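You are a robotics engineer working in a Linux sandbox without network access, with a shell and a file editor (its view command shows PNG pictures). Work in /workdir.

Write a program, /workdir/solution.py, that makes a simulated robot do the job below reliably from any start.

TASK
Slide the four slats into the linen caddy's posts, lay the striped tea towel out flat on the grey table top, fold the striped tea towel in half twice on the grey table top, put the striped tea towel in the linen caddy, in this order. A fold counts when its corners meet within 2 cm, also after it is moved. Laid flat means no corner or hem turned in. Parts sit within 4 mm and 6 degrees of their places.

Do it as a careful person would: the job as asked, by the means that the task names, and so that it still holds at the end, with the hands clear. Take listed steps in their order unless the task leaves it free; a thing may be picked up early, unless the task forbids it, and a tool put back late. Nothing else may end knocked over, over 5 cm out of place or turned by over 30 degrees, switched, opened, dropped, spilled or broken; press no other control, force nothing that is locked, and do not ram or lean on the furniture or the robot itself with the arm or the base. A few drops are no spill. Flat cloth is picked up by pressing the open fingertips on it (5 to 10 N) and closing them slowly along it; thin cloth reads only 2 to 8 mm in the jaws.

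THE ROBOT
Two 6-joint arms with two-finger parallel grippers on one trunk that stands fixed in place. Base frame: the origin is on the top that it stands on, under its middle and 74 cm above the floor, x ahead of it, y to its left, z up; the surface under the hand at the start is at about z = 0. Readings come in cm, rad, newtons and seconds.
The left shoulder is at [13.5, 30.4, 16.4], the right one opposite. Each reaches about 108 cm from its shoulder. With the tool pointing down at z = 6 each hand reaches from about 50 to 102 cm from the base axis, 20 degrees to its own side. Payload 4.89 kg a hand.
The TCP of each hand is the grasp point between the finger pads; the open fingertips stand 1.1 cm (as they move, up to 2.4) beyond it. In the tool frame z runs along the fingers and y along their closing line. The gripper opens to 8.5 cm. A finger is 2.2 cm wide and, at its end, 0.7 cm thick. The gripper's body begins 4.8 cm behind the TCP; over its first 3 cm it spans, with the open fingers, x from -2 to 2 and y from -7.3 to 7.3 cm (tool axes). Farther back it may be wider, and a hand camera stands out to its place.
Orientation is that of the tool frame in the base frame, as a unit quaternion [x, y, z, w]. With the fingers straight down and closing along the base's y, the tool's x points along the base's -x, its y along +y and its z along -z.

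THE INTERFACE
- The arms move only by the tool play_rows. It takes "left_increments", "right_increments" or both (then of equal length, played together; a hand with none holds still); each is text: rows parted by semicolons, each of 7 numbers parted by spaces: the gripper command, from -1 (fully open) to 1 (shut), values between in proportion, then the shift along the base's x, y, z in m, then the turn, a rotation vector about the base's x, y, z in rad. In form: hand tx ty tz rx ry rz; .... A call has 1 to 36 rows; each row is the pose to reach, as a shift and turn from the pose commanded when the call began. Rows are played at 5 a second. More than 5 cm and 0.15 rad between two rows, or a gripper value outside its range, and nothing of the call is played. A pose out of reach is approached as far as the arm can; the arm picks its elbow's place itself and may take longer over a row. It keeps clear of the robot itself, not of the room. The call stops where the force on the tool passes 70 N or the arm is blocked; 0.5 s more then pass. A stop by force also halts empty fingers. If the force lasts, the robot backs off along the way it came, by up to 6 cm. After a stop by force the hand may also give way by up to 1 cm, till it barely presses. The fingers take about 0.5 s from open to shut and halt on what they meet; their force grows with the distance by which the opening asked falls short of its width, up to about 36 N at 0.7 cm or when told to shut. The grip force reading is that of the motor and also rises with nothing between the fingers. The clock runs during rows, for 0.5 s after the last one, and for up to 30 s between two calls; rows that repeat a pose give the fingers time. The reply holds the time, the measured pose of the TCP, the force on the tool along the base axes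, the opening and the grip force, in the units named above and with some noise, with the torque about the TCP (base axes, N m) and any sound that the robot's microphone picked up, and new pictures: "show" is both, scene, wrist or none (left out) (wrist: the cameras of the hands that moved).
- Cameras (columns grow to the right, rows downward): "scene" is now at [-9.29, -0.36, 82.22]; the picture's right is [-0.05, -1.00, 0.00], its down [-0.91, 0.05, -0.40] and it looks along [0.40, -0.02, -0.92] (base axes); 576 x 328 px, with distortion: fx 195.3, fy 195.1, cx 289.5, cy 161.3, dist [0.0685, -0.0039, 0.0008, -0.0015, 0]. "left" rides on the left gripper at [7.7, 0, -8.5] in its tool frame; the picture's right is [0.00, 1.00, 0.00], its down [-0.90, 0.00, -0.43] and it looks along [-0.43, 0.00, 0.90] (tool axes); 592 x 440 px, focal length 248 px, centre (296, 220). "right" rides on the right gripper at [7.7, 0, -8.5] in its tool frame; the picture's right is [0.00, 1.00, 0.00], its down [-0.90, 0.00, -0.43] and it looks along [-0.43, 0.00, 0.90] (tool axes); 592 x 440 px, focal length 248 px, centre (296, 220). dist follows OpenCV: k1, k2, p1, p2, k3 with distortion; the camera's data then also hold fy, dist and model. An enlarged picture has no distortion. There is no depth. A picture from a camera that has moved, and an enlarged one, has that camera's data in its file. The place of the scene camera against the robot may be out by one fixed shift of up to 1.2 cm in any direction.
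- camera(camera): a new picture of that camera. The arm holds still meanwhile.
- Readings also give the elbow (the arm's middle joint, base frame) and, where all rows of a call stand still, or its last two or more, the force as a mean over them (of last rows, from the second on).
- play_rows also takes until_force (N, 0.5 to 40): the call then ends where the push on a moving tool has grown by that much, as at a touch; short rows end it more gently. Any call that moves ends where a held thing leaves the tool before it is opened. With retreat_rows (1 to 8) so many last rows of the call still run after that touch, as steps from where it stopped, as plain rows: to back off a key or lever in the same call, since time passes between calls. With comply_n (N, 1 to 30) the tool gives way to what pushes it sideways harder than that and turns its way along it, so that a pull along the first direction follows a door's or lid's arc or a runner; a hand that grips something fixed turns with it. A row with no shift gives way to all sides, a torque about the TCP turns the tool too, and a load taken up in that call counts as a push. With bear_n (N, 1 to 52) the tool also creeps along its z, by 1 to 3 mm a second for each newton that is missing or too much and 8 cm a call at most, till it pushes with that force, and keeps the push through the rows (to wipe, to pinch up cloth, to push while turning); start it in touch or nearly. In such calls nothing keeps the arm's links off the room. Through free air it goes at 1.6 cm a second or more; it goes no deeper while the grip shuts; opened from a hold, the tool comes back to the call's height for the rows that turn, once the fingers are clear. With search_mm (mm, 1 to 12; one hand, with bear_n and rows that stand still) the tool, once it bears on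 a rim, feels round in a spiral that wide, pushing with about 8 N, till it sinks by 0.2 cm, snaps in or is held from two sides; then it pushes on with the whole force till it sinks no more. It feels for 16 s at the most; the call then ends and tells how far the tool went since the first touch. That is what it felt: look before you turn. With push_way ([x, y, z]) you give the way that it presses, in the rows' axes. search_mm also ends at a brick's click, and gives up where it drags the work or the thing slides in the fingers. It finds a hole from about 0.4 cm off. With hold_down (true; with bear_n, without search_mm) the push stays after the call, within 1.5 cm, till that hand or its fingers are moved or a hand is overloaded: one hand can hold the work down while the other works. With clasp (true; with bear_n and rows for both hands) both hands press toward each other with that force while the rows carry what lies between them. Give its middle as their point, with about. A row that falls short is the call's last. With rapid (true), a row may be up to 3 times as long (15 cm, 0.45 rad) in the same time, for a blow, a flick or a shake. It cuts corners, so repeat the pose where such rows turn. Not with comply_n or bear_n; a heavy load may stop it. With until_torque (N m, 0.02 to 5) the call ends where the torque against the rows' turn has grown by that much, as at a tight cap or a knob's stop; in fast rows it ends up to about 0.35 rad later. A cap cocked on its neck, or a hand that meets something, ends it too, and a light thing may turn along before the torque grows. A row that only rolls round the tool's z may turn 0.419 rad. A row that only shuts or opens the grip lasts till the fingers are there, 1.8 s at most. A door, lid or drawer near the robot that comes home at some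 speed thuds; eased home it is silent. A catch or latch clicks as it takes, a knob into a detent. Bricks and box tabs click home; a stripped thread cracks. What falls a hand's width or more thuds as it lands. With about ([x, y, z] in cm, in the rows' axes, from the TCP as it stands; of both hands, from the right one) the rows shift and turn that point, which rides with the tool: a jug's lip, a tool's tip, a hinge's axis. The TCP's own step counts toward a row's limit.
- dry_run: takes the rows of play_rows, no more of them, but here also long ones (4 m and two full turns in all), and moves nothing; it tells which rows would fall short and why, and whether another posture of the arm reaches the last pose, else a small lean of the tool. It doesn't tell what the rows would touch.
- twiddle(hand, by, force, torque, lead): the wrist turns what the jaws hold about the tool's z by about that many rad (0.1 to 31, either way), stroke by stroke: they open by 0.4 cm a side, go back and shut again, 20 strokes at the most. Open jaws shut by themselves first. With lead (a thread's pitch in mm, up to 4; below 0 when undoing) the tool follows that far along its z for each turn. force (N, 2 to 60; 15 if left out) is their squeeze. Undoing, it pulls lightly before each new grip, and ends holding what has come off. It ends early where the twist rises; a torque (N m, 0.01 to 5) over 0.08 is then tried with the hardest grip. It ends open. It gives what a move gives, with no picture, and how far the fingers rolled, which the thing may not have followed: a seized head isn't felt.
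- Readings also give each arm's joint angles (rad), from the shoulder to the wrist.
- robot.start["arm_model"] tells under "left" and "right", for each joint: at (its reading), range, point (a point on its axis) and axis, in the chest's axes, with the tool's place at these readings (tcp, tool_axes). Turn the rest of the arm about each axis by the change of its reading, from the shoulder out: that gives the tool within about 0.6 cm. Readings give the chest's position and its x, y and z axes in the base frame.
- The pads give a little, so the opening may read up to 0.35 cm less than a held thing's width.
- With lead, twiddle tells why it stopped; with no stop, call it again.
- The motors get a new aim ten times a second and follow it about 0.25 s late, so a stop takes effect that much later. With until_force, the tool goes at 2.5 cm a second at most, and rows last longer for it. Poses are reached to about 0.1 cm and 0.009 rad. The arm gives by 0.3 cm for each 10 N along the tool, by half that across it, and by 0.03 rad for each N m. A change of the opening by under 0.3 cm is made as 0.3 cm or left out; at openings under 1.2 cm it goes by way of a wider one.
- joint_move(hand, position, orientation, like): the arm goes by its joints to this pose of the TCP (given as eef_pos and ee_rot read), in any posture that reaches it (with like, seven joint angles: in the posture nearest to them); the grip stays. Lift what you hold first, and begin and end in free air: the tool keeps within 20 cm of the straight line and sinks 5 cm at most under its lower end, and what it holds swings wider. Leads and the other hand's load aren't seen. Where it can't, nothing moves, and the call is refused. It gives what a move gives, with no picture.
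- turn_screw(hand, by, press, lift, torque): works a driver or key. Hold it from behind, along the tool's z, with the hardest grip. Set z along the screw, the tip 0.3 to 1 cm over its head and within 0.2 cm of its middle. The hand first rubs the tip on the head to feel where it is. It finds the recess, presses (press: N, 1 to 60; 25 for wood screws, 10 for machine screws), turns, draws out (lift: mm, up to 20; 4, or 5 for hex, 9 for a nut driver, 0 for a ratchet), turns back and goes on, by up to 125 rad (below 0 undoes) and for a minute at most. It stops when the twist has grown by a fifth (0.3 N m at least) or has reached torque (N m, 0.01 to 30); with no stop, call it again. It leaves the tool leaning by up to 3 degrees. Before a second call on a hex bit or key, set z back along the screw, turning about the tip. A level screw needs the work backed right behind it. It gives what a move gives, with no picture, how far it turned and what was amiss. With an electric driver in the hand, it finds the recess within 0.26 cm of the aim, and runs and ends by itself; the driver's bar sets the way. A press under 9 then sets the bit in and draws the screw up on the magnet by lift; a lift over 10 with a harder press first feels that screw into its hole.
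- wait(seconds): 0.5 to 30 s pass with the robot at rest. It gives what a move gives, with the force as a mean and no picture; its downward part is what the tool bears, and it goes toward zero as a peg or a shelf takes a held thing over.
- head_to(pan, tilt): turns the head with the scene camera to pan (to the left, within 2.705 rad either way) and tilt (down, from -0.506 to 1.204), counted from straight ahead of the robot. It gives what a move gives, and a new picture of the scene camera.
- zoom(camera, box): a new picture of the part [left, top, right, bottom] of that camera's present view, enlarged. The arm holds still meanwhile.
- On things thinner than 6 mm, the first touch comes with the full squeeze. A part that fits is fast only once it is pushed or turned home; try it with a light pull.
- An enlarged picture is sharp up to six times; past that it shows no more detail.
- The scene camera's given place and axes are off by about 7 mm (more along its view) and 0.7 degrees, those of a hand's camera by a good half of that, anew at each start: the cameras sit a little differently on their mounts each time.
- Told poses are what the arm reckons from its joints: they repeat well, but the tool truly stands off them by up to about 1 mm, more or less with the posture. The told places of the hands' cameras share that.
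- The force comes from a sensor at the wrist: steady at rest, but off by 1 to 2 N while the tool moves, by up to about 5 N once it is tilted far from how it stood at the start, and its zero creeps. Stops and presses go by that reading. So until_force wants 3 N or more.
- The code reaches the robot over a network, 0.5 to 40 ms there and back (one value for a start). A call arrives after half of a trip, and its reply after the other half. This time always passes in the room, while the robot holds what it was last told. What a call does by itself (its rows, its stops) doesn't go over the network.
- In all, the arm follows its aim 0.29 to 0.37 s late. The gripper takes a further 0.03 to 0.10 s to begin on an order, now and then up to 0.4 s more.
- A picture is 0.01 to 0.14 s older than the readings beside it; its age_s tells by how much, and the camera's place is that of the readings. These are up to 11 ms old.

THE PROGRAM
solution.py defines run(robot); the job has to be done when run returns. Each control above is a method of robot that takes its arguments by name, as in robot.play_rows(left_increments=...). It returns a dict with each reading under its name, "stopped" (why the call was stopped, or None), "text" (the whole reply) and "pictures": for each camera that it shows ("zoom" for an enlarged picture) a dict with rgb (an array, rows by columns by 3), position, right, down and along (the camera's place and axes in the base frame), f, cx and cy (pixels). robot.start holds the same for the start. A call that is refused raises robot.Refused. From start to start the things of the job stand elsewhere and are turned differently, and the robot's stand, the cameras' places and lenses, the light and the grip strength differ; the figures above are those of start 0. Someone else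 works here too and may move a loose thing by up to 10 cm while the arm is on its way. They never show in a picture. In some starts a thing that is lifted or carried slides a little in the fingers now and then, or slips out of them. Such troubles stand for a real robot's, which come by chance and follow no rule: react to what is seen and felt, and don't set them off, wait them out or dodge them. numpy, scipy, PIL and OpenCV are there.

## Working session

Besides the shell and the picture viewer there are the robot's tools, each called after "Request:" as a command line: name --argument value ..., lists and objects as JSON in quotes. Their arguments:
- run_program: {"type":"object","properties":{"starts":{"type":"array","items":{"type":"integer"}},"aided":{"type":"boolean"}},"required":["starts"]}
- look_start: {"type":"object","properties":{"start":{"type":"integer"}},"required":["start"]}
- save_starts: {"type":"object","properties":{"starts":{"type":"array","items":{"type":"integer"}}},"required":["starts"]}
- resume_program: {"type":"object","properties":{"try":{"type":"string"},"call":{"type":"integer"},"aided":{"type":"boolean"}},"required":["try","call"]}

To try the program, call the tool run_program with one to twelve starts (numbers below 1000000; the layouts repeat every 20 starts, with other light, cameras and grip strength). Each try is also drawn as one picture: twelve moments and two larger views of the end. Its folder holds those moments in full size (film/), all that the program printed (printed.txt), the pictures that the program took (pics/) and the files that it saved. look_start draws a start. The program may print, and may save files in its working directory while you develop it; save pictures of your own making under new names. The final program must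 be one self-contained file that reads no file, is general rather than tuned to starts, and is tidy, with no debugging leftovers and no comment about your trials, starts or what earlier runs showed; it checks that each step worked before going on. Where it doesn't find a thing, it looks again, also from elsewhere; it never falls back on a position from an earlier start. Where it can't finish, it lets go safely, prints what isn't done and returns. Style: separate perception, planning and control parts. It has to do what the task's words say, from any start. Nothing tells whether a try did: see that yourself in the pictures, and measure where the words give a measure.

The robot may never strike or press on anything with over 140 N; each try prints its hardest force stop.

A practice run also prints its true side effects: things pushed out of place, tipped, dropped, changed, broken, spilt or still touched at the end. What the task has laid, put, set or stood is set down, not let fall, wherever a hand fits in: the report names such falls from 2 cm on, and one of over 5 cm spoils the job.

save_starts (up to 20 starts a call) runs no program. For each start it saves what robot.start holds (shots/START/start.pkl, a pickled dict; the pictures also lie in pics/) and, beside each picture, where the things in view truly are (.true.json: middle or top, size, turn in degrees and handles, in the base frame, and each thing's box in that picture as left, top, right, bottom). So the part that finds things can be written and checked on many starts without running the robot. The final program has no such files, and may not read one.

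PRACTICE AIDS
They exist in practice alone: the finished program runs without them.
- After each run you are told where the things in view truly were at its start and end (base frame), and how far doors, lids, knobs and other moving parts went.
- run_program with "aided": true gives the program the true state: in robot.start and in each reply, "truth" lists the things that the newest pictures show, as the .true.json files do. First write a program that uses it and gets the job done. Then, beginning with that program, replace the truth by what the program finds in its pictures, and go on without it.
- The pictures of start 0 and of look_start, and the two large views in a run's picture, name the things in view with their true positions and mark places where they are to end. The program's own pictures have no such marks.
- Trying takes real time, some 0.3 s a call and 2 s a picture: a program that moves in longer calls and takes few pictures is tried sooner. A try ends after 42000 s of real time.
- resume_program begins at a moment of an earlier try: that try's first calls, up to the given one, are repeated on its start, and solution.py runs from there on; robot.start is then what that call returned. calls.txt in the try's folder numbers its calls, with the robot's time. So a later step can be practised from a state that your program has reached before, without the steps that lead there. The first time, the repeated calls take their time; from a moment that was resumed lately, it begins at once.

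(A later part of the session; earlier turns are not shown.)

```bash
cd /workdir && cat src/54_towel_plans.py; cat dev/y1.py dev/common.py dev/harness.py
```

```text
# ======================================================================================
# Planning: the towel
# ======================================================================================

PINCH_OPENING = 3.6
PINCH_DEPTH = 1.2
PINCH_ASIDE = 1.3
PINCH_RADIUS = 31.0
CREASE_OPENING = 4.6
CREASE_ASIDE = 2.2
HANDS_APART = 17.0
CADDY_BERTH = 4.0


def tip_pose(place, height, yaw):
    """Fingers down, with their tips so high over this place."""
    return hand_pose(at_height(place, height + FINGERTIP), yaw)


def hand_yaw(pose):
    return wrap(pose.yaw + np.pi)


@dataclass(frozen=True)
class Rail:
    """A stance of both hands: side by side round a point at their tips' height, with their cameras outside."""
    x: float
    y: float
    z: float
    span: float
    turn: float = 0.0

    @staticmethod
    def of(poses):
        left, right = (poses[hand].place - FINGERTIP * UP for hand in HANDS)
        return Rail(*(left + right) / 2, distance(left, right), wrap(heading(left - right) - np.pi / 2))

    def poses(self):
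        half = self.span / 2 * left_of(direction(self.turn))
        return {hand: tip_pose((self.x, self.y) + SIDE[hand] * half, self.z, self.turn - SIDE[hand] * np.pi / 2)
                for hand in HANDS}


@dataclass(frozen=True)
class Hold:
    """A stance of the right hand: the place of its tips, and how far the fingers point left instead of down."""
    x: float
    y: float
    z: float
    tilt: float = 0.0
    yaw: float = 0.0

    @staticmethod
    def of(poses):
        yaw, _, tilt = (poses[RIGHT].turn * FINGERS_DOWN.inv()).as_euler("ZYX")
        return Hold(*poses[RIGHT].outward(FINGERTIP * UP), tilt, yaw)

    def poses(self):
        turn = Rotation.from_euler("ZX", [self.yaw, self.tilt]) * FINGERS_DOWN
        return {RIGHT: Pose((self.x, self.y, self.z) - turn.apply(FINGERTIP * UP), turn)}


def stance_paths(stances, step):
    """Paths from stance to stance, going at most so many cm in a row."""
    def between(first, last, parts):
        return [type(first)(*(1 - part) * np.array(astuple(first)) + part * np.array(astuple(last))).poses()
                for part in parts]

    stages = []
    for first, last in zip(stances, stances[1:]):
        rough = between(first, last, np.linspace(0.0, 1.0, 7))
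        stride = max(max(distance(a[hand].place, b[hand].place), 32 * (a[hand].turn * b[hand].turn.inv()).magnitude())
                     for a, b in zip(rough, rough[1:]) for hand in a)
        stages += between(first, last, eased(6 * stride / step))
    return {hand: [stage[hand] for stage in stages] for hand in stages[0]}


def corner_pinch(hand, corner, deeper=0.0):
    """A true corner is taken by its hem; any other is squeezed from both sides."""
    if corner.is_true:
        across = left_of(corner.hem) * np.sign(left_of(corner.hem) @ corner.edge)
        place, yaw = corner.place + PINCH_ASIDE * corner.hem + PINCH_DEPTH * across, heading(corner.hem)
    else:
        place, yaw = corner.place + 2.0 * corner.inward, heading(corner.inward)
    twist = wrist_angle(hand, place, yaw)
    yaw += np.clip(twist, 0.1 - WRIST_RANGE, WRIST_RANGE - 0.1) - twist
    return tip_pose(place + deeper * corner.inward, 0.0, yaw)


def can_pinch(hand, corner, room):
    pose = corner_pinch(hand, corner)
    fingers = pose.outward(finger_skin(CREASE_OPENING))
    return (distance(pose.place[:2], ARM_BASE[hand]) > PINCH_RADIUS - 1.0 and within_reach(hand, pose.place + 8.0 * UP)
            and pose.place[0] < room.far - 0.5 and pose.place[1] > room.right + 0.5
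            and min(wall.gap(fingers) for wall in [room.caddy, *slots(room.caddy)]) > 0.2)


def leads_to(corner, place):
    """Whether this is a true corner whose hem may well end at that place."""
    way = place[:2] - corner.place
    return corner.is_true and corner.hem @ unit(way) > 0.8 and -8.0 < np.linalg.norm(way) - TOWEL_LONG < 1.5


def hem_ends(towel, room):
    """The two ends of a hem that lies open, one for each hand; clear corners and the nearer hem are best."""
    pairs = [{LEFT: left, RIGHT: right} for left, right in itertools.permutations(towel.corners, 2)
             if left.place[1] > right.place[1] and (leads_to(left, right.place) or leads_to(right, left.place))
             and towel.hem_shows(left.place, right.place)
             and can_pinch(LEFT, left, room) and can_pinch(RIGHT, right, room)]
    return max(pairs, default=None,
               key=lambda pair: (pair[LEFT].is_true and pair[RIGHT].is_true, -pair[LEFT].place[0]))


def first_hold(towel, room):
    """The hand and the corner by which a crumpled towel is taken up."""
    choices = [(hand, corner) for hand in HANDS for corner in towel.corners if can_pinch(hand, corner, room)]
    return max(choices, key=lambda choice: (choice[0] == RIGHT, choice[1].score + choice[1].freedom), default=None)


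def second_hold(towel, room, hand, held):
    """The corner for the free hand: the other end of the held hem, or else the farthest one."""
    choices = [corner for corner in towel.corners
               if SIDE[hand] * (corner.place[1] - held[1]) > HANDS_APART and can_pinch(hand, corner, room)]
    return max(choices, default=None,
               key=lambda corner: (leads_to(corner, held), distance(corner.place, held[:2]) + 8.0 * corner.is_true))


def hanging_rail(room, span, height):
    """Where the towel hangs free beyond the table's far edge, as far as the left arm reaches."""
    rail = Rail(room.far + 3.0, room.left - CADDY_BERTH - max(span + 2 * PINCH_ASIDE, TOWEL_LONG) / 2, height, span)
    while reach_to_spare(LEFT, rail.poses()[LEFT].place) < 0.0 and rail.x > room.far - 10.0:
        rail = replace(rail, x=rail.x - 0.5)
    return rail


def spreading_rail(room, span):
    """Where the held hem is laid, so that the towel lies on the table and the right hand can pinch it again."""
    rail = replace(hanging_rail(room, span, 0.5), x=room.far - TOWEL_SHORT - 0.5)
    if span > TOWEL_LONG:
        rail = replace(rail, x=min(rail.x + 4.0, 37.0))
    while (distance(rail.poses()[RIGHT].place[:2], ARM_BASE[RIGHT]) < PINCH_RADIUS + 0.5
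           and rail.y - span / 2 > room.right + 5.0):
        rail = replace(rail, y=rail.y - 0.5)
    return rail


def crease_rail(towel):
    """The pinches on the line that halves the flat towel lengthwise."""
    corners = towel.oblong()
    left, right = towel.halfway(*corners[[NEAR_LEFT, FAR_LEFT]]), towel.halfway(*corners[[NEAR_RIGHT, FAR_RIGHT]])
    return Rail(*(left + right) / 2, 0.0, distance(left, right) - 2 * CREASE_ASIDE, heading(left - right) - np.pi / 2)
overhang_in = true_overhang
T0 = time.time()
def closeups(f, place):
    f.watch.view_from(RIGHT, viewpoint(at_height(place - [3, 3]), 0.0, 0.15, 28.0), block(place - [3, 3], (7, 8), 0))
    f.watch.view_from(LEFT, viewpoint(at_height(place - [3, 1]), -np.pi / 2, -0.75, 30.0), block(place - [3, 1], (7, 5), 2))
def go(robot):
    arms, cams, watch, f = begin(robot)
    TUNE['aside'] = [2.3, 3.8, 5.3][seed() % 3]; TUNE['sway'] = [0.0, -4.0][seed() // 3 % 2]; log('TEST', TUNE)
    arms.grip(HANDS, 2.2)
    watch.search(); watch.calibrate(LEFT); watch.calibrate(RIGHT)
    for h in HANDS: log('CORR', h, *cams.corrections[h])
    SlatFitter(arms, cams, watch).fit_all(); log('CADDY', *watch.caddy.pose.place, watch.caddy.pose.yaw); stage('slats')
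    lay = f.lay_out
    def timed():
        if time.time() - T0 > 22 * 60: raise SystemError('too slow')
        lay()
    f.lay_out = timed
    t = f.spread(); stage('flat')
    t = f.fold_lengthwise(t); stage('fold1'); closeups(f, t.oblong()[FAR_LEFT]); arms.travel(OUT_OF_THE_WAY)
    t = f.fold_across(t); stage('fold2'); closeups(f, t.oblong()[FAR_LEFT]); arms.travel(OUT_OF_THE_WAY)
    f.stow(t); watch.view_from(RIGHT, viewpoint(watch.caddy.pose.place, 0.0, 0.1, 42.0), watch.surroundings()); stage('stowed')
    watch.check_slats(); print('filled', watch.filled)
SHOW_TOWEL = True
N = int(os.path.basename(os.getcwd())[:3])
trace(None, 'find_room', 'hem_ends', 'first_hold', 'second_hold', 'overhang_in'); trace(ClothHands, 'tighten', 'pinch')
def describe(t, tag):
    log('TOWEL', tag, 'area %.2f' % (t.area / TOWEL_LONG / TOWEL_SHORT), 'size', t.size(), 'uneven %.1f' % t.unevenness(), 'oblong', t.oblong().round(1).tolist(), [(c.place.round(1).tolist(), round(float(c.score), 2)) for c in t.corners if c.score > 0.3]); return t
_look = TowelFolder.look
TowelFolder.look = lambda self, *a: describe(_look(self, *a), '')
def true_corners(robot):
    return np.array([t['own_corners'] for t in robot.truth if 'own_corners' in t][0])
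def true_overhang(view, room, x):
    c = true_corners(SPY[0]); c = c[(c[:, 1] < room.right + 2) & (c[:, 2] < 4)]
    if not len(c): return 2.8
    o = np.sign(room.right - c[:, 1]) * np.hypot(room.right - c[:, 1], 1.1 * np.minimum(c[:, 2] - 0.1, 0))
    log('TEST overhang', o); return o.mean()
def peek(tag=''):
    s = SPY[0]; p = np.array(s.last['right_eef_pos']); log('TEST', tag, Hold.of({RIGHT: Pose(p, Rotation.from_quat(s.last['right_ee_rot']))}).poses()[RIGHT].outward(FINGERTIP * UP), s.last['right_opening'])
    SPY[1].look('scene', np.r_[block(p - [3, 0, 0], (15, 18), 0), [p + [0, 0, 5]]])
SPY = []
def run(robot):
    try: go(robot)
    except Setback as e: print('FAILED', e)
def begin(robot):
    robot = prepared(robot); SPY.append(robot); arms = Arms(robot); cams = Cameras(robot, arms); watch = CaddyWatch(arms, cams)
    SPY.append(cams)
    return arms, cams, watch, TowelFolder(arms, cams, watch)
def stage(name): log('STAGE', name, SPY[0].n)


# ---------------- development harness ----------------
import pickle, time, sys, traceback, os
np.set_printoptions(precision=2, suppress=True, linewidth=200)
_LOG = open('log.txt', 'w', buffering=1)
def log(*a): print(*a, file=_LOG)
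class Spy:
    def __init__(s, robot):
        s._r = robot; s.start = robot.start; s.Refused = robot.Refused; s.n = 0; s.last = robot.start; s.truth = robot.start.get('truth')
    def __getattr__(s, name):
        f = getattr(s._r, name)
        def call(**kw):
            who = '/'.join(fr.name for fr in traceback.extract_stack()[:-1] if fr.filename == traceback.extract_stack()[-1].filename and fr.name not in ('run', 'follow', 'traced', '<listcomp>', '<dictcomp>', '<genexpr>', '<lambda>'))[-48:]
            try: r = f(**kw)
            except Exception as e:
                log('REFUSED', who, name, repr(e)[:300]); raise
            s.n += 1
            if 'clock' in r:
                s.last = r
                hs = [h for h in HANDS if h + '_increments' in kw] or (HANDS if name != 'dry_run' else [])
                log('#%d t=%.1f %s' % (s.n, r['clock'], who), *['| %s %s y%.1f F%s T%s op%s' % (h[0], r[h + '_eef_pos'], np.degrees(wrap(Pose(0, Rotation.from_quat(r[h + '_ee_rot'])).yaw + np.pi)), r[h + '_wrist_force'], r[h + '_wrist_torque'], r[h + '_opening']) for h in hs], ('STOP ' + r['stopped'][:90]) if r['stopped'] else '')
                extra = [l for l in r['text'].split('\n') if not l.startswith(('clock', 'left_', 'right_', 'chest', 'head', 'stopped', 'left joints', 'right joints'))]
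                if extra: log('  NOTE', *extra)
            for cam, pic in (r.get('pictures') or {}).items():
                s.truth = r.get('truth')
                pickle.dump(dict(pic=pic, cam=kw.get('camera'), who=who, truth=s.truth, last={k: v for k, v in s.last.items() if k not in ('pictures', 'text', 'truth')}), open('snap_%03d.pkl' % s.n, 'wb'))
                log('#%d PIC %s %s' % (s.n, kw.get('camera'), who), *[(t['own_corners'], t['lies_open'], t['top_z']) for t in s.truth or [] if 'own_corners' in t and SHOW_TOWEL])
            return r
        return call
SHOW_TOWEL = False
def brief(x):
    if isinstance(x, Pose): return 'P(%s y%.2f)' % (x.place.round(2), np.degrees(x.yaw))
    if isinstance(x, Body): return 'B' + brief(x.pose) + str(np.degrees(x.pose.turn.as_euler('ZYX'))[1:].round(1))
    if isinstance(x, Fit): return 'Fit(%s a=%.2f n=%d)' % (brief(x.body), x.agreement, sum(m.expected for m in x.matches))
    if isinstance(x, dict): return '{' + ', '.join('%s: %s' % (k, brief(v)) for k, v in x.items()) + '}'
    if isinstance(x, (list, tuple)): return '[' + ', '.join(brief(v) for v in x[:8]) + ']'
    if isinstance(x, np.ndarray): return str(x.round(2).tolist()) if x.size <= 16 else 'arr%s' % (x.shape,)
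    if isinstance(x, (float, np.floating)): return '%.3f' % x
    if x is None or isinstance(x, (str, int, bool, np.bool_)): return str(x)
    if hasattr(x, '__dataclass_fields__') and not isinstance(x, (View, EdgeMatches, Grid)): return type(x).__name__ + '(' + ', '.join(brief(getattr(x, k)) for k in x.__dataclass_fields__) + ')'
    return type(x).__name__
def trace(owner, *names):
    for name in names:
        f = globals().get(name) if owner is None else getattr(owner, name, None)
        if f is None: continue
        def make(f, name):
            def traced(*a, **k):
                t = time.process_time()
                try: r = f(*a, **k)
                except Setback as e:
                    log('  !', name, 'SETBACK', e); raise
                log('  >', name, brief(r)[:600], '(%.1fs)' % (time.process_time() - t)); return r
            return traced
        if owner is None: globals()[name] = make(f, name)
        else: setattr(owner, name, make(f, name))
def prepared(robot):
    spy = Spy(robot)
    if set(spy.start.get('pictures') or {}) != {'scene', 'left', 'right'} or 'left_eef_pos' not in spy.start:
        st = dict(spy.wait(seconds=0.5)); st['pictures'] = {c: spy.camera(camera=c)['pictures'][c] for c in ('left', 'right', 'scene')}; st['truth'] = spy.truth; spy.start = st
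    return spy
def seed():
    import re
    return int(re.findall(r'start(\d+)', os.getcwd())[-1])
```

```bash
cd /workdir && cat src/00_head.py src/10_geometry.py src/20_view.py src/40_cloth.py
```

```text
"""Build the linen caddy, then spread, fold and stow the tea towel.

Lengths are in cm and angles in rad, in the robot's base frame, unless a name says otherwise.
The file has five parts: geometry, perception, planning, control and the job itself.
"""
import itertools
from collections import Counter
from dataclasses import astuple, dataclass, replace

import cv2
import numpy as np
from scipy import ndimage
from scipy.optimize import least_squares
from scipy.spatial.transform import Rotation

LEFT, RIGHT = "left", "right"
HANDS = (LEFT, RIGHT)
OTHER = {LEFT: RIGHT, RIGHT: LEFT}
UP = np.array([0.0, 0.0, 1.0])

# The arms.
SIDE = {LEFT: 1.0, RIGHT: -1.0}
ARM_BASE = {LEFT: np.array([6.0, 42.0]), RIGHT: np.array([6.0, -42.0])}
ARM_LENGTH = 80.0
WRIST_OFFSET = 13.5
WRIST_RANGE = 2.9
LEAST_REACH = 28.0

# The gripper and its camera, in the tool frame.
FINGERS_DOWN = Rotation.from_quat([0.0, 1.0, 0.0, 0.0])
FULL_OPENING = 8.5
FINGERTIP = 2.45
FINGER_HALF_WIDTH = 1.1
CAMERA_PLACE = np.array([7.7, 0.0, -8.5])
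CAMERA_AXES = np.array([[0.0, 1.0, 0.0], [-0.9028, 0.0, -0.43], [-0.43, 0.0, 0.9028]])
CLEAR_SIGHT = np.array([-0.15, 0.0, 0.9887])

# The caddy (x along its long side) and its slats.
CADDY_HALF = np.array([14.75, 11.75])
CADDY_FLOOR = 0.8
POST_TOP = 6.4
POST_PLACE = np.array([13.97, 10.97])
POST_HALF = 0.78
SLOT_HALF = 0.37
SLOT_DEPTH = 1.0
LONG_SLAT, SHORT_SLAT = 25.9, 19.9
SLAT_HEIGHT = 5.0
SLAT_THICKNESS = 0.6
SLAT_TOP = CADDY_FLOOR + SLAT_HEIGHT
EDGE_RADIUS = 0.03

# The towel; its stripes run along the long hems.
TOWEL_LONG, TOWEL_SHORT = 46.0, 30.8


# ======================================================================================
# Geometry
# ======================================================================================

def unit(vector):
    vector = np.asarray(vector, float)
    return vector / np.maximum(np.linalg.norm(vector, axis=-1, keepdims=True), 1e-9)


def distance(a, b):
    return float(np.linalg.norm(np.subtract(a, b)))


def heading(vector):
    return float(np.arctan2(vector[1], vector[0]))


def direction(angle):
    return np.array([np.cos(angle), np.sin(angle)])


def left_of(vector):
    return np.array([-vector[1], vector[0]])


def at_height(xy, z=0.0):
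    return np.array([xy[0], xy[1], z], float)


def wrap(angle, period=2 * np.pi):
    return (angle + period / 2) % period - period / 2


def spin(angle):
    return Rotation.from_rotvec(angle * UP)


def main_axis(points):
    return np.linalg.eigh(np.cov(points.T))[1][:, -1]


def block(middle, half, top):
    """The eight corners of an upright block that stands on the table."""
    signs = itertools.product((-1, 1), (-1, 1), (0, 1))
    return np.array([[middle[0] + a * half[0], middle[1] + b * half[1], c * top] for a, b, c in signs])


@dataclass(frozen=True)
class Pose:
    place: np.ndarray
    turn: Rotation

    @property
    def yaw(self):
        return heading(self.turn.apply([1.0, 0.0, 0.0]))

    def outward(self, points):
        """From this frame to the base frame."""
        return self.turn.apply(points) + self.place

    def inward(self, points):
        """From the base frame to this frame."""
        return self.turn.inv().apply(np.asarray(points) - self.place)

    def shifted(self, shift):
        return Pose(self.place + shift, self.turn)

    def nudged(self, change):
        """Moved by a shift and a rotation vector, both in its own axes."""
        return Pose(self.outward(change[:3]), self.turn * Rotation.from_rotvec(change[3:]))

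    def near(self, other, length, angle):
        return distance(self.place, other.place) < length and (self.turn * other.turn.inv()).magnitude() < angle

    def inverse(self):
        return Pose(self.inward(np.zeros(3)), self.turn.inv())

    def __mul__(self, other):
        return Pose(self.outward(other.place), self.turn * other.turn)


@dataclass(frozen=True)
class Grid:
    """A map of the table from above: rows run along x and columns along y."""
    low: tuple
    high: tuple
    cell: float

    @property
    def shape(self):
        return tuple(int(round((b - a) / self.cell)) for a, b in zip(self.low, self.high))

    def places(self, cells):
        return np.add(self.low, np.asarray(cells, float) * self.cell)

    def cells(self, places):
        return (np.asarray(places, float)[..., :2] - self.low) / self.cell

    def points(self, z):
        flat = self.places(np.moveaxis(np.indices(self.shape), 0, -1))
        return np.dstack([flat, np.full(self.shape, z)])

    def sample(self, image, places):
        cells = np.moveaxis(self.cells(places), -1, 0)
        return ndimage.map_coordinates(image.astype(np.float32), cells, order=1)


# ======================================================================================
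# Perception: pictures
# ======================================================================================

@dataclass(frozen=True)
class View:
    """A picture without distortion; the camera's x is its right, y its down, z its view."""
    rgb: np.ndarray
    camera: Pose
    focal: float
    centre: np.ndarray

    @staticmethod
    def of(picture):
        axes = np.array([picture["right"], picture["down"], picture["along"]], float)
        camera = Pose(np.array(picture["position"], float), Rotation.from_matrix(axes.T))
        centre = np.array([picture["cx"], picture["cy"]], float) - 0.5
        return View(np.asarray(picture["rgb"]), camera, float(picture["f"]), centre)

    @property
    def size(self):
        return np.array(self.rgb.shape[1::-1])

    def remounted(self, correction):
        return replace(self, camera=self.camera.nudged(correction))

    def pixels(self, points):
        points = np.asarray(points, float)
        local = self.camera.inward(points.reshape(-1, 3)).reshape(points.shape)
        return self.centre + self.focal * local[..., :2] / np.maximum(local[..., 2:], 0.1)

    def shows(self, pixels, margin=0):
        return np.all((pixels >= margin) & (pixels <= self.size - 1 - margin), axis=-1)

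    def colours(self, pixels):
        return cv2.remap(self.rgb.astype(np.float32), pixels.astype(np.float32), None,
                         cv2.INTER_LINEAR, borderMode=cv2.BORDER_REPLICATE)

    def from_above(self, grid, z):
        """The picture laid on a level plane, and the cells that it covers."""
        pixels = self.pixels(grid.points(z))
        return self.colours(pixels), self.shows(pixels)


LIGHTNESS, WARMTH, GREENNESS = range(3)


def tones(rgb):
    """Lightness, warmth (red over blue) and greenness, on a logarithmic scale."""
    red, green, blue = np.moveaxis(np.log(rgb + 12.0), -1, 0)
    return np.stack([(red + green + blue) / 3, red - blue, green - (0.7 * red + 0.3 * blue)], -1)


def tones_against_table(rgb, seen=None):
    """Tones of a picture, counted from those of the table, which is its commonest greyish colour."""
    tone = tones(cv2.GaussianBlur(rgb.astype(np.float32), (0, 0), 0.7))
    samples = tone.reshape(-1, 3) if seen is None else tone[seen]
    counts, bins = np.histogram(samples[:, WARMTH], np.arange(-0.4, 0.25, 0.02))
    warmth = bins[np.argmax(ndimage.uniform_filter1d(counts, 3))] + 0.01
    table = samples[np.abs(samples[:, WARMTH] - warmth) < 0.06]
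    return tone - np.median(table if len(table) else samples, axis=0)


# ======================================================================================
# Perception: the table and the towel
# ======================================================================================

TOWEL_MAP = Grid((16.0, -84.0), (82.0, 30.0), 0.15)
OUTLINE_STEP = 0.25
CLOTH_TOP = 0.25
NEAR_LEFT, FAR_LEFT, FAR_RIGHT, NEAR_RIGHT = range(4)


@dataclass(frozen=True)
class Room:
    """The free part of the table: its far edge, its right edge and the caddy on its left."""
    far: float
    right: float
    caddy: Body

    @property
    def left(self):
        return float(self.caddy.corners()[:, 1].min())


def find_room(view, caddy):
    """Follow the table forward and to the right from under the camera until its grey ends."""
    rgb, seen = view.from_above(TOWEL_MAP, 0.0)
    off_table = ~seen | (tones_against_table(rgb, seen)[..., WARMTH] > 0.2)
    row, column = TOWEL_MAP.cells(view.camera.place).astype(int)
    band = int(18.0 / TOWEL_MAP.cell)
    shares = off_table[row:, column - band:column + band].mean(axis=1), off_table[row - band:row + band, column::-1].mean(axis=0)
    far, right = (np.argmax(np.r_[share, 1.0] > 0.5) * TOWEL_MAP.cell for share in shares)
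    return Room(view.camera.place[0] + far, view.camera.place[1] - right, caddy)


def disc(radius):
    size = 2 * int(round(radius / TOWEL_MAP.cell)) + 1
    return cv2.getStructuringElement(cv2.MORPH_ELLIPSE, (size, size))


def grown(mask, radius):
    change = cv2.dilate if radius > 0 else cv2.erode
    return change(mask.astype(np.uint8), disc(abs(radius))).astype(bool)


def parts_touching(mask, seeds):
    labels = ndimage.label(mask)[0]
    return mask & np.isin(labels, labels[seeds])


def hidden_by(points, view, z):
    """The cells at this height that lie behind the hull of these points."""
    eye = view.camera.place
    shadow = eye + (points - eye) * (eye[2] - z) / (eye[2] - points[:, 2:])
    cells = cv2.convexHull(np.round(TOWEL_MAP.cells(shadow)[:, ::-1]).astype(np.int32))
    return cv2.fillConvexPoly(np.zeros(TOWEL_MAP.shape, np.uint8), cells, 1).astype(bool)


def towel_cells(rgb, clear):
    """The cells of the towel and of its stripes. Shadows and sheen are soft, the towel's edge is sharp."""
    tone = tones_against_table(rgb, clear)
    stripes = clear & (tone[..., WARMTH] > 0.45) & (tone[..., LIGHTNESS] > -0.9)
    if stripes.sum() * TOWEL_MAP.cell ** 2 < 1.0:
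        return None
    red = np.log(cv2.GaussianBlur(rgb[..., 0], (0, 0), 0.8) + 12.0)
    white = np.percentile(red[grown(stripes, 1.0) & clear], 80)
    grey = np.median(np.r_[red[clear & (red < white - 0.25)], white - 0.25])
    slope = np.hypot(*np.gradient(red)) / TOWEL_MAP.cell
    plain = grown(clear & (slope < 0.2) & (red < (grey + white) / 2), -0.45) & ~grown(stripes, 2.0)
    warm = clear & (tone[..., WARMTH] > 0.13) & grown(stripes, 3.2) & ~grown(stripes, 0.45) | stripes
    markers = np.zeros(TOWEL_MAP.shape, np.int32)
    markers[parts_touching(plain, grown(~clear, 1.0))] = 1
    markers[warm | (clear & (red > white - 0.15 * (white - grey)))] = 2
    levels = np.where(clear, np.clip(120 * (red - white) + 230, 30, 255), 0).astype(np.uint8)
    basin = clear & (cv2.watershed(np.dstack([levels] * 3), markers) != 1)
    nearest = ndimage.distance_transform_edt(grown(basin | ~clear, 0.45), return_distances=False, return_indices=True)
    cells = grown(grown(basin & (red > red[tuple(nearest)] + 0.15) | warm, 0.3), -0.3)
    return ndimage.binary_fill_holes(cells), stripes


@dataclass(frozen=True)
class Corner:
    """A point of the outline, with the ways from it along the hem and along the short edge.

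    The score tells how well the stripes and the angle there suit a true corner of the towel, the
    freedom how much bare table lies beside its two edges.
    """
    place: np.ndarray
    hem: np.ndarray
    edge: np.ndarray
    score: float
    freedom: float

    @property
    def is_true(self):
        return self.score > 0.7

    @property
    def inward(self):
        return unit(self.hem + self.edge)


class Towel:
    """The towel as it lies: its cells on the map, its outline and the corners of that."""

    def __init__(self, cells, stripes):
        self.cells, self.stripes = cells, stripes
        self.area = cells.sum() * TOWEL_MAP.cell ** 2
        contour = max(cv2.findContours(cells.astype(np.uint8), cv2.RETR_EXTERNAL, cv2.CHAIN_APPROX_NONE)[0], key=len)
        points = ndimage.gaussian_filter1d(TOWEL_MAP.places(contour[:, 0, ::-1]), 1.0, axis=0, mode="wrap")
        run = np.r_[0.0, np.cumsum(np.linalg.norm(np.diff(points, axis=0), axis=1))]
        self.outline = np.column_stack([np.interp(np.arange(0, run[-1], OUTLINE_STEP), run, part) for part in points.T])
        self.middle = self.outline.mean(axis=0)
        self.corners = [self.corner_at(index) for index in self.bends()]

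    @staticmethod
    def seen_in(view, room):
        """The towel on the free part of the table, if it is there."""
        rgb, seen = view.from_above(TOWEL_MAP, CLOTH_TOP)
        x, y, _ = np.moveaxis(TOWEL_MAP.points(0.0), -1, 0)
        free = (x < room.far) & (y > room.right) & ~hidden_by(room.caddy.corners(), view, CLOTH_TOP)
        found = towel_cells(rgb, ndimage.binary_erosion(seen & free & (y < room.caddy.pose.place[1]), disc(0.45)))
        if found is None:
            return None
        cells, stripes = found
        labels, count = ndimage.label(cells)
        largest = np.argmax(ndimage.sum_labels(grown(stripes, 4.0), labels, range(1, count + 1))) + 1
        return Towel(labels == largest, stripes) if (labels == largest).sum() * TOWEL_MAP.cell ** 2 > 20.0 else None

    def bends(self):
        """Where the outline turns sharply outward."""
        span = int(2.0 / OUTLINE_STEP)
        before = unit(self.outline - np.roll(self.outline, span, axis=0))
        after = unit(np.roll(self.outline, -span, axis=0) - self.outline)
        turn = np.arctan2(before[:, 0] * after[:, 1] - before[:, 1] * after[:, 0], (before * after).sum(axis=1))
        turn *= np.sign(turn.sum())
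        return np.flatnonzero((turn > 0.55) & (turn == ndimage.maximum_filter1d(turn, 2 * span + 1, mode="wrap")))

    def corner_at(self, index):
        place = self.outline[index]
        steps = np.arange(int(0.5 / OUTLINE_STEP), int(3.5 / OUTLINE_STEP))
        arms = [self.outline.take(index + side * steps, axis=0, mode="wrap") for side in (-1, 1)]
        ways = [unit(arm[len(arm) // 2:].mean(axis=0) - arm[:len(arm) // 2].mean(axis=0)) for arm in arms]
        crookedness = sum(np.std(arm @ left_of(way)) for arm, way in zip(arms, ways))
        shape = np.clip(1.1 - (ways[0] @ ways[1]) ** 2 - crookedness, 0.0, 1.1)
        beside = [place + run * way - other for way, other in (ways, ways[::-1]) for run in np.arange(0.0, 8.0, 0.25)]
        freedom = 1.0 - TOWEL_MAP.sample(self.cells, beside).mean()
        return max((Corner(place, hem, edge, shape * self.stripe_match(place, hem, edge), freedom)
                    for hem, edge in (ways, ways[::-1])), key=lambda corner: corner.score)

    def stripe_match(self, place, hem, edge):
        """The share of lines across the hem on which a white band is followed by the wide stripe."""
        depths = np.arange(0.4, 4.6, 0.15)
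        lines = place + np.arange(0.7, 4.0, 0.5)[:, None, None] * hem + depths[:, None] * edge
        orange = TOWEL_MAP.sample(self.stripes, lines) > 0.5
        first = depths[orange.argmax(axis=1)]
        return float(np.mean((1.3 < first) & (first < 3.2) & (orange.sum(axis=1) >= 5)))

    def hem_shows(self, start, end):
        """Whether a stripe lies open beside most of this line."""
        across = np.arange(-4.5, 4.5, 0.3)[:, None] * left_of(unit(end - start))
        lines = np.linspace(start, end, 24)[3:-3, None] + across
        return (TOWEL_MAP.sample(self.stripes, lines) > 0.5).any(axis=1).mean() > 0.8

    def halfway(self, start, end):
        """The point halfway along the outline between two of its corners."""
        first, last = (np.argmin(np.linalg.norm(self.outline - corner, axis=1)) for corner in (start, end))
        return self.outline[int(round(first + wrap(last - first, len(self.outline)) / 2)) % len(self.outline)]

    def oblong(self):
        """The outline's outermost points: near left, far left, far right and near right."""
        angle = wrap(np.radians(cv2.minAreaRect(self.outline.astype(np.float32))[2]), np.pi / 2)
        diagonals = [direction(angle + 3 * np.pi / 4 - k * np.pi / 2) for k in range(4)]
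        return np.array([self.outline[np.argmax(self.outline @ way)] + 0.15 * way for way in diagonals])

    def size(self):
        """The lengths of the oblong's left, far, right and near side."""
        corners = self.oblong()
        return np.linalg.norm(np.roll(corners, -1, axis=0) - corners, axis=1)

    def unevenness(self):
        """How far the outline strays from the oblong's sides."""
        corners = self.oblong().astype(np.float32)
        return max(abs(cv2.pointPolygonTest(corners, tuple(point), True)) for point in self.outline)

    def lies_flat(self):
        true_corners = [corner.place for corner in self.corners if corner.is_true]
        return (all(any(distance(place, corner) < 1.0 for place in true_corners) for corner in self.oblong())
                and np.abs(self.size() - [TOWEL_SHORT, TOWEL_LONG] * 2).max() < 1.3
                and self.area > 0.96 * TOWEL_LONG * TOWEL_SHORT and self.unevenness() < 1.9)
```

```bash
cd /workdir && cat src/50_poses.py src/60_control.py src/70_survey.py
```

```text
# ======================================================================================
# Planning: poses and paths of the hands
# ======================================================================================

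def hand_pose(place, yaw, pitch=0.0):
    """Fingers down, the camera looking toward yaw; a positive pitch makes it look more steeply."""
    return Pose(np.array(place, float), spin(yaw) * Rotation.from_rotvec([0.0, pitch, 0.0]) * FINGERS_DOWN)


def viewpoint(target, yaw, pitch, stand_off):
    """The pose from which a hand's camera sees the target beside the fingers."""
    turn = hand_pose(target, yaw, pitch).turn
    return Pose(target - turn.apply(stand_off * CLEAR_SIGHT + CAMERA_PLACE), turn)


def tip_reach(width):
    """How far the fingertips stand beyond the TCP at this opening."""
    return FINGERTIP - 0.0243 * max(width - 1.07, 0.0) ** 2


def finger_skin(width):
    """Points on the fingers, in the tool frame; they get thicker toward the gripper's body."""
    heights = np.linspace(0.0, 7.0, 15)
    thickness = np.interp(heights, [2.0, 3.7, 5.0], [0.8, 1.5, 3.1])
    return np.array([[x * FINGER_HALF_WIDTH, side * (width / 2 + part * thick), tip_reach(width) - height]
                     for height, thick in zip(heights, thickness)
                     for x, side, part in itertools.product((-1, 0, 1), (-1, 1), np.linspace(0, 1, 6))])


def arm_heading(hand, place):
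    offset = np.asarray(place)[:2] - ARM_BASE[hand]
    return heading(offset) + SIDE[hand] * np.arcsin(min(WRIST_OFFSET / np.linalg.norm(offset), 1.0))


def wrist_angle(hand, place, yaw):
    return wrap(yaw - arm_heading(hand, place))


def easier_yaw(hand, place, yaw):
    """Of the two yaws with the same closing line, the one that twists the wrist less."""
    return yaw if abs(wrist_angle(hand, place, yaw)) <= np.pi / 2 else wrap(yaw + np.pi)


def reach_to_spare(hand, place):
    """How much farther out a hand could go at this height, with its fingers down."""
    stretched = np.sqrt(max(ARM_LENGTH ** 2 - (place[2] + 7.0) ** 2, 0.0)) + 10.0
    return np.hypot(stretched, WRIST_OFFSET) - distance(place[:2], ARM_BASE[hand])


def within_reach(hand, place):
    return distance(place[:2], ARM_BASE[hand]) > LEAST_REACH and reach_to_spare(hand, place) > 1.5


def yaw_and_lean(hand, pose):
    """A hand's turn as a yaw inside the wrist's range and a lean."""
    turn = pose.turn * FINGERS_DOWN.inv()
    yaw = 2 * np.arctan2(*turn.as_quat()[2:])
    yaw = arm_heading(hand, pose.place) + wrist_angle(hand, pose.place, yaw)
    return np.r_[yaw, (spin(-yaw) * turn).as_rotvec()]


def eased(rows):
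    """Fractions of a way that speed up and slow down, and never step farther than 1 / rows."""
    ramp = np.array([0.2, 0.5, 0.8] if rows > 3 else [0.5] if rows > 1 else [])
    steps = np.r_[ramp, np.ones(max(int(np.ceil(rows - 2 * ramp.sum())), 1)), ramp[::-1]]
    return np.cumsum(steps) / steps.sum()


def straight_paths(starts, goals, step):
    """Paths on which the hands arrive together, going at most so many cm in a row."""
    turns = {hand: (yaw_and_lean(hand, starts[hand]), yaw_and_lean(hand, goals[hand])) for hand in goals}
    rows = max(max(distance(starts[hand].place, goals[hand].place), 32 * distance(*turns[hand])) for hand in goals)
    paths = {hand: [] for hand in goals}
    for part, (hand, (first, last)) in itertools.product(eased(rows / step), turns.items()):
        yaw, *lean = first + part * (last - first)
        place = starts[hand].place + part * (goals[hand].place - starts[hand].place)
        paths[hand].append(Pose(place, spin(yaw) * Rotation.from_rotvec(lean) * FINGERS_DOWN))
    return paths


def paths_through(starts, stages, step):
    paths = {hand: [] for hand in stages[0]}
    for before, stage in zip([starts, *stages], stages):
        for hand, path in straight_paths(before, stage, step).items():
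            paths[hand] += path
    return paths


def raised(pose, height):
    return pose.shifted(max(height - pose.place[2], 0.0) * UP)


# ======================================================================================
# Control
# ======================================================================================

MOST_ROWS = 36
CLEAR_HEIGHT = 13.0


class Setback(Exception):
    """A step has not worked; the message says what is amiss."""


class Arms:
    """Moves the two hands and keeps track of what they were last told."""

    def __init__(self, robot):
        self.robot = robot
        self.reading = robot.start
        self.aims = {hand: self.pose(hand) for hand in HANDS}
        self.widths = {hand: min(self.opening(hand), FULL_OPENING) for hand in HANDS}

    def pose(self, hand):
        return Pose(np.array(self.reading[f"{hand}_eef_pos"]), Rotation.from_quat(self.reading[f"{hand}_ee_rot"]))

    def force(self, hand):
        return np.array(self.reading[f"{hand}_wrist_force"])

    def torque(self, hand):
        return np.array(self.reading[f"{hand}_wrist_torque"])

    def opening(self, hand):
        return float(self.reading[f"{hand}_opening"])

    def row(self, hand, pose, width):
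        aim = self.aims[hand]
        numbers = [1 - 2 * width / FULL_OPENING, *(pose.place - aim.place) / 100,
                   *(pose.turn * aim.turn.inv()).as_rotvec()]
        return " ".join(f"{number:.5f}" for number in numbers)

    def follow(self, paths, widths=None, **options):
        """Play paths of equal length, with an opening for each row; returns why they stopped, if so."""
        count = len(next(iter(paths.values())))
        widths = {hand: [self.widths[hand]] * count for hand in paths} | (widths or {})
        for first in range(0, count, MOST_ROWS):
            rows = range(first, min(first + MOST_ROWS, count))
            texts = {f"{hand}_increments": "; ".join(self.row(hand, path[k], widths[hand][k]) for k in rows)
                     for hand, path in paths.items()}
            try:
                self.reading = self.robot.play_rows(**texts, **options)
            except self.robot.Refused as refusal:
                raise Setback(f"a move was refused: {refusal}") from refusal
            stopped = self.reading["stopped"] or ("out of reach" in self.reading["text"] and "a pose is out of reach")
            for hand, path in paths.items():
                self.aims[hand] = self.pose(hand) if stopped else path[rows[-1]]
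                self.widths[hand] = widths[hand][rows[-1]]
            if stopped:
                return stopped
        return None

    def complete(self, paths, width):
        widths = None if width is None else {hand: [width] * len(path) for hand, path in paths.items()}
        stopped = self.follow(paths, widths)
        if stopped:
            raise Setback(stopped)

    def move(self, *stages, step=4.5, width=None):
        """Go straight to each set of poses in turn."""
        self.complete(paths_through(self.aims, stages, step), width)

    def lead(self, *stances, step=2.5, width=None):
        """Take up each of these stances in turn."""
        self.complete(stance_paths([stances[0].of(self.aims), *stances], step), width)

    def travel(self, goals, height=CLEAR_HEIGHT, **options):
        """Go to these poses by a way that keeps above this height."""
        over = {hand: raised(goal, height) for hand, goal in goals.items()}
        stages = [over, goals] if any(goal.place[2] < height - 0.5 for goal in goals.values()) else [goals]
        if any(self.aims[hand].place[2] < height - 0.5 for hand in goals):
            stages.insert(0, {hand: raised(self.aims[hand], height) for hand in goals})
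        self.move(*stages, **options)

    def trim(self, hand, goal):
        """Take out what is left between a hand and its goal."""
        for _ in range(3):
            pose = self.pose(hand)
            if distance(pose.place[:2], goal.place[:2]) < 0.03 and (pose.turn * goal.turn.inv()).magnitude() < 0.003:
                break
            self.aims[hand] = pose
            self.move({hand: goal})

    def shift(self, hands, shift, step=4.5):
        self.move({hand: self.aims[hand].shifted(shift) for hand in hands}, step=step)

    def grip(self, hands, width):
        self.follow({hand: [self.aims[hand]] for hand in hands}, {hand: [width] for hand in hands})

    def rest(self, seconds=0.5):
        self.reading = self.robot.wait(seconds=seconds)

    def push(self, hand, shift, force, step=0.3):
        """Go slowly until the push has grown by this force; tells whether it did."""
        start = self.aims[hand]
        parts = np.linspace(0, 1, int(np.ceil(np.linalg.norm(shift) / step)) + 1)[1:]
        stopped = self.follow({hand: [start.shifted(part * np.asarray(shift)) for part in parts]}, until_force=force)
        if stopped:
            self.aims[hand] = start.shifted(unit(shift) * ((self.pose(hand).place - start.place) @ unit(shift)))
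        return bool(stopped)


class Cameras:
    """Takes enlarged pictures, corrected for how each hand camera truly sits on its mount."""

    def __init__(self, robot, arms):
        self.robot = robot
        self.arms = arms
        self.whole = {name: View.of(picture) for name, picture in robot.start["pictures"].items()}
        self.corrections = {name: np.zeros(6) for name in self.whole}

    def look(self, name, points):
        """A picture of the part of the camera's view that holds these points."""
        whole = self.whole[name]
        if name in HANDS:
            mount = Pose(CAMERA_PLACE, Rotation.from_matrix(CAMERA_AXES.T))
            whole = replace(whole, camera=self.arms.pose(name) * mount)
        pixels = whole.pixels(points)
        low = np.clip(pixels.min(axis=0) - 8, 0, whole.size - 100)
        high = np.clip(pixels.max(axis=0) + 8, low + 60, whole.size)
        reply = self.robot.zoom(camera=name, box=[int(edge) for edge in (*low, *high)])
        return View.of(reply["pictures"]["zoom"]).remounted(self.corrections[name])


# ======================================================================================
# The job: keeping track of the caddy
# ======================================================================================

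OUT_OF_SIGHT = {LEFT: hand_pose([58.0, 30.0, 36.0], 0.0), RIGHT: hand_pose([58.0, -12.0, 36.0], 0.0)}
OUT_OF_THE_WAY = {LEFT: hand_pose([48.0, 54.0, 30.0], 0.0), RIGHT: hand_pose([48.0, -42.0, 30.0], 0.0)}
WORK_AREA = block((45.0, -3.0), (30.0, 62.0), POST_TOP)


class CaddyWatch:
    """Knows where the caddy is, which of its sides are filled, and where the loose slats are."""

    def __init__(self, arms, cameras):
        self.arms, self.cameras = arms, cameras
        self.caddy = None
        self.filled = set()
        self.loose = []

    def seated(self, caddy=None):
        return [slots(caddy or self.caddy)[side] for side in sorted(self.filled)]

    def overview(self):
        self.arms.travel(OUT_OF_SIGHT)
        return self.cameras.look("scene", WORK_AREA)

    def view_from(self, hand, pose, points):
        self.arms.travel(OUT_OF_THE_WAY | {hand: pose})
        self.arms.rest()
        return self.cameras.look(hand, points)

    def search(self):
        """Find the caddy roughly: from the head, or failing that from a hand."""
        caddy = spot_caddy(self.overview())
        for y in (10.0, 35.0, -15.0):
            caddy = caddy or spot_caddy(self.view_from(LEFT, viewpoint([45.0, y, 0.0], 0.0, 0.1, 46.0), WORK_AREA))
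        if caddy is None:
            raise Setback("the caddy is not to be seen")
        self.caddy = self.turned_like_before(caddy)

    def turned_like_before(self, caddy):
        before = self.caddy.pose.yaw if self.caddy else 0.0
        return caddy.at(Pose(caddy.pose.place, spin(before + wrap(caddy.pose.yaw - before, np.pi))))

    def surroundings(self):
        return self.caddy.pose.outward(block((0.0, 0.0), CADDY_HALF + 2.5, POST_TOP))

    def sighting(self, view, freedom, held=()):
        """The caddy fitted to a picture, from where it was or else from where it is spotted."""
        for spot in (lambda _: self.caddy, spot_caddy):
            guess = spot(view)
            if guess is not None:
                guess = self.turned_like_before(guess)
                fit = fit_body([view], guess, freedom, [*self.seated(guess), *self.loose, *held])
                if fit.agreement > 0.75:
                    return fit
        return None

    def calibrate(self, hand):
        """Look at the caddy from several sides to learn how this hand's camera is mounted."""
        sightings = []
        for yaw, aside in itertools.product((0.0, -np.pi / 2, -np.pi / 4), (15.0, -15.0)):
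            yaw *= SIDE[hand]
            target = self.caddy.pose.place + at_height(aside * left_of(direction(yaw)), 3.0)
            pose = viewpoint(target, yaw, 0.1, 36.0)
            if (len(sightings) < 4 and within_reach(hand, pose.place)
                    and distance(pose.place, OUT_OF_THE_WAY[OTHER[hand]].place) > 20.0):
                view = self.view_from(hand, pose, self.surroundings())
                fit = self.sighting(view, NEARLY_ON_TABLE)
                sightings += fit.matches if fit else []
        if len(sightings) >= 3:
            correction, caddy, error = calibrate(sightings, self.caddy)
            if error < 0.6:
                self.cameras.corrections[hand], self.caddy = correction, caddy
                return
        raise Setback(f"the {hand} camera's views of the caddy don't agree")

    def measure(self, hand=LEFT, aside=0.0):
        """Look at the caddy from above and take its place from that."""
        for _ in range(2):
            pose = viewpoint(self.caddy.pose.place + [0.0, aside, 3.0], 0.0, 0.1, 38.0)
            view = self.view_from(hand, pose, self.surroundings())
            fit = self.sighting(view, ON_TABLE)
            if fit:
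                self.caddy = fit.body
                return view
            self.search()
        raise Setback("the caddy can't be made out clearly")

    def check_slats(self):
        """Measure the caddy and forget every slat that isn't where it should be."""
        view = self.measure(aside=5.0)
        for side in sorted(self.filled):
            slot = slots(self.caddy)[side]
            others = [self.caddy, *self.loose, *(slots(self.caddy)[other] for other in self.filled - {side})]
            fit = fit_body([view], slot, ON_TABLE / 20, others, 5)
            if fit.agreement < 0.5 or not sits_in(fit.body, slot):
                self.filled.remove(side)
        if self.loose:
            view = self.cameras.look(LEFT, np.concatenate([slat.corners() for slat in self.loose]))
            fits = [fit_body([view], slat, ON_TABLE / 10, self.beside(slat), 5) for slat in self.loose]
            self.loose = [slat for slat, fit in zip(self.loose, fits) if fit.agreement > 0.5]

    def beside(self, slat):
        return [self.caddy, *self.seated(), *(other for other in self.loose if other is not slat)]

    def missing(self):
        """The lengths of the slats that aren't accounted for."""
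        return set(Counter(map(slat_length, slots(self.caddy))) - Counter(map(slat_length, self.seated() + self.loose)))

    def inspect(self, place, yaw):
        """Look for slats round a place, from above it and from both sides of this direction."""
        middle, yaw = at_height(place, 2.0), easier_yaw(LEFT, place, yaw)
        poses = [viewpoint(middle + at_height(aside * left_of(direction(yaw))), yaw, 0.1, 40.0)
                 for aside in np.linspace(-18.0, 18.0, 13)]
        poses = [pose for pose in poses if within_reach(LEFT, pose.place)]
        if len(poses) < 5:
            return
        above = min(poses[2:-2], key=lambda pose: distance(pose.place, middle))
        views = [self.view_from(LEFT, pose, block(place, (18.0, 18.0), POST_TOP))
                 for pose in (poses[0], above, poses[-1])]
        while self.missing():
            found = find_slats(views, middle, self.caddy, self.seated() + self.loose, self.missing())
            known = len(self.filled) + len(self.loose)
            for slat in found:
                sides = {side for side, slot in enumerate(slots(self.caddy)) if sits_in(slat, slot)}
                self.filled |= sides
                self.loose += [] if sides or slat_length(slat) not in self.missing() else [slat]
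            if len(self.filled) + len(self.loose) == known:
                break

    def take_stock(self, last_seen=None):
        """Account for all four slats, looking first where one was last seen and then everywhere."""
        self.check_slats()
        if self.missing() and last_seen is not None:
            self.inspect(last_seen.place, last_seen.yaw)
        if self.missing():
            known = [*self.seated(), *self.loose]
            patches = spot_green(self.overview())
            patches.sort(key=lambda patch: any(slat.gap([at_height(patch[0], 3.0)]) < 3.0 for slat in known))
            for place, yaw in patches:
                if self.missing():
                    self.inspect(place, yaw)
```

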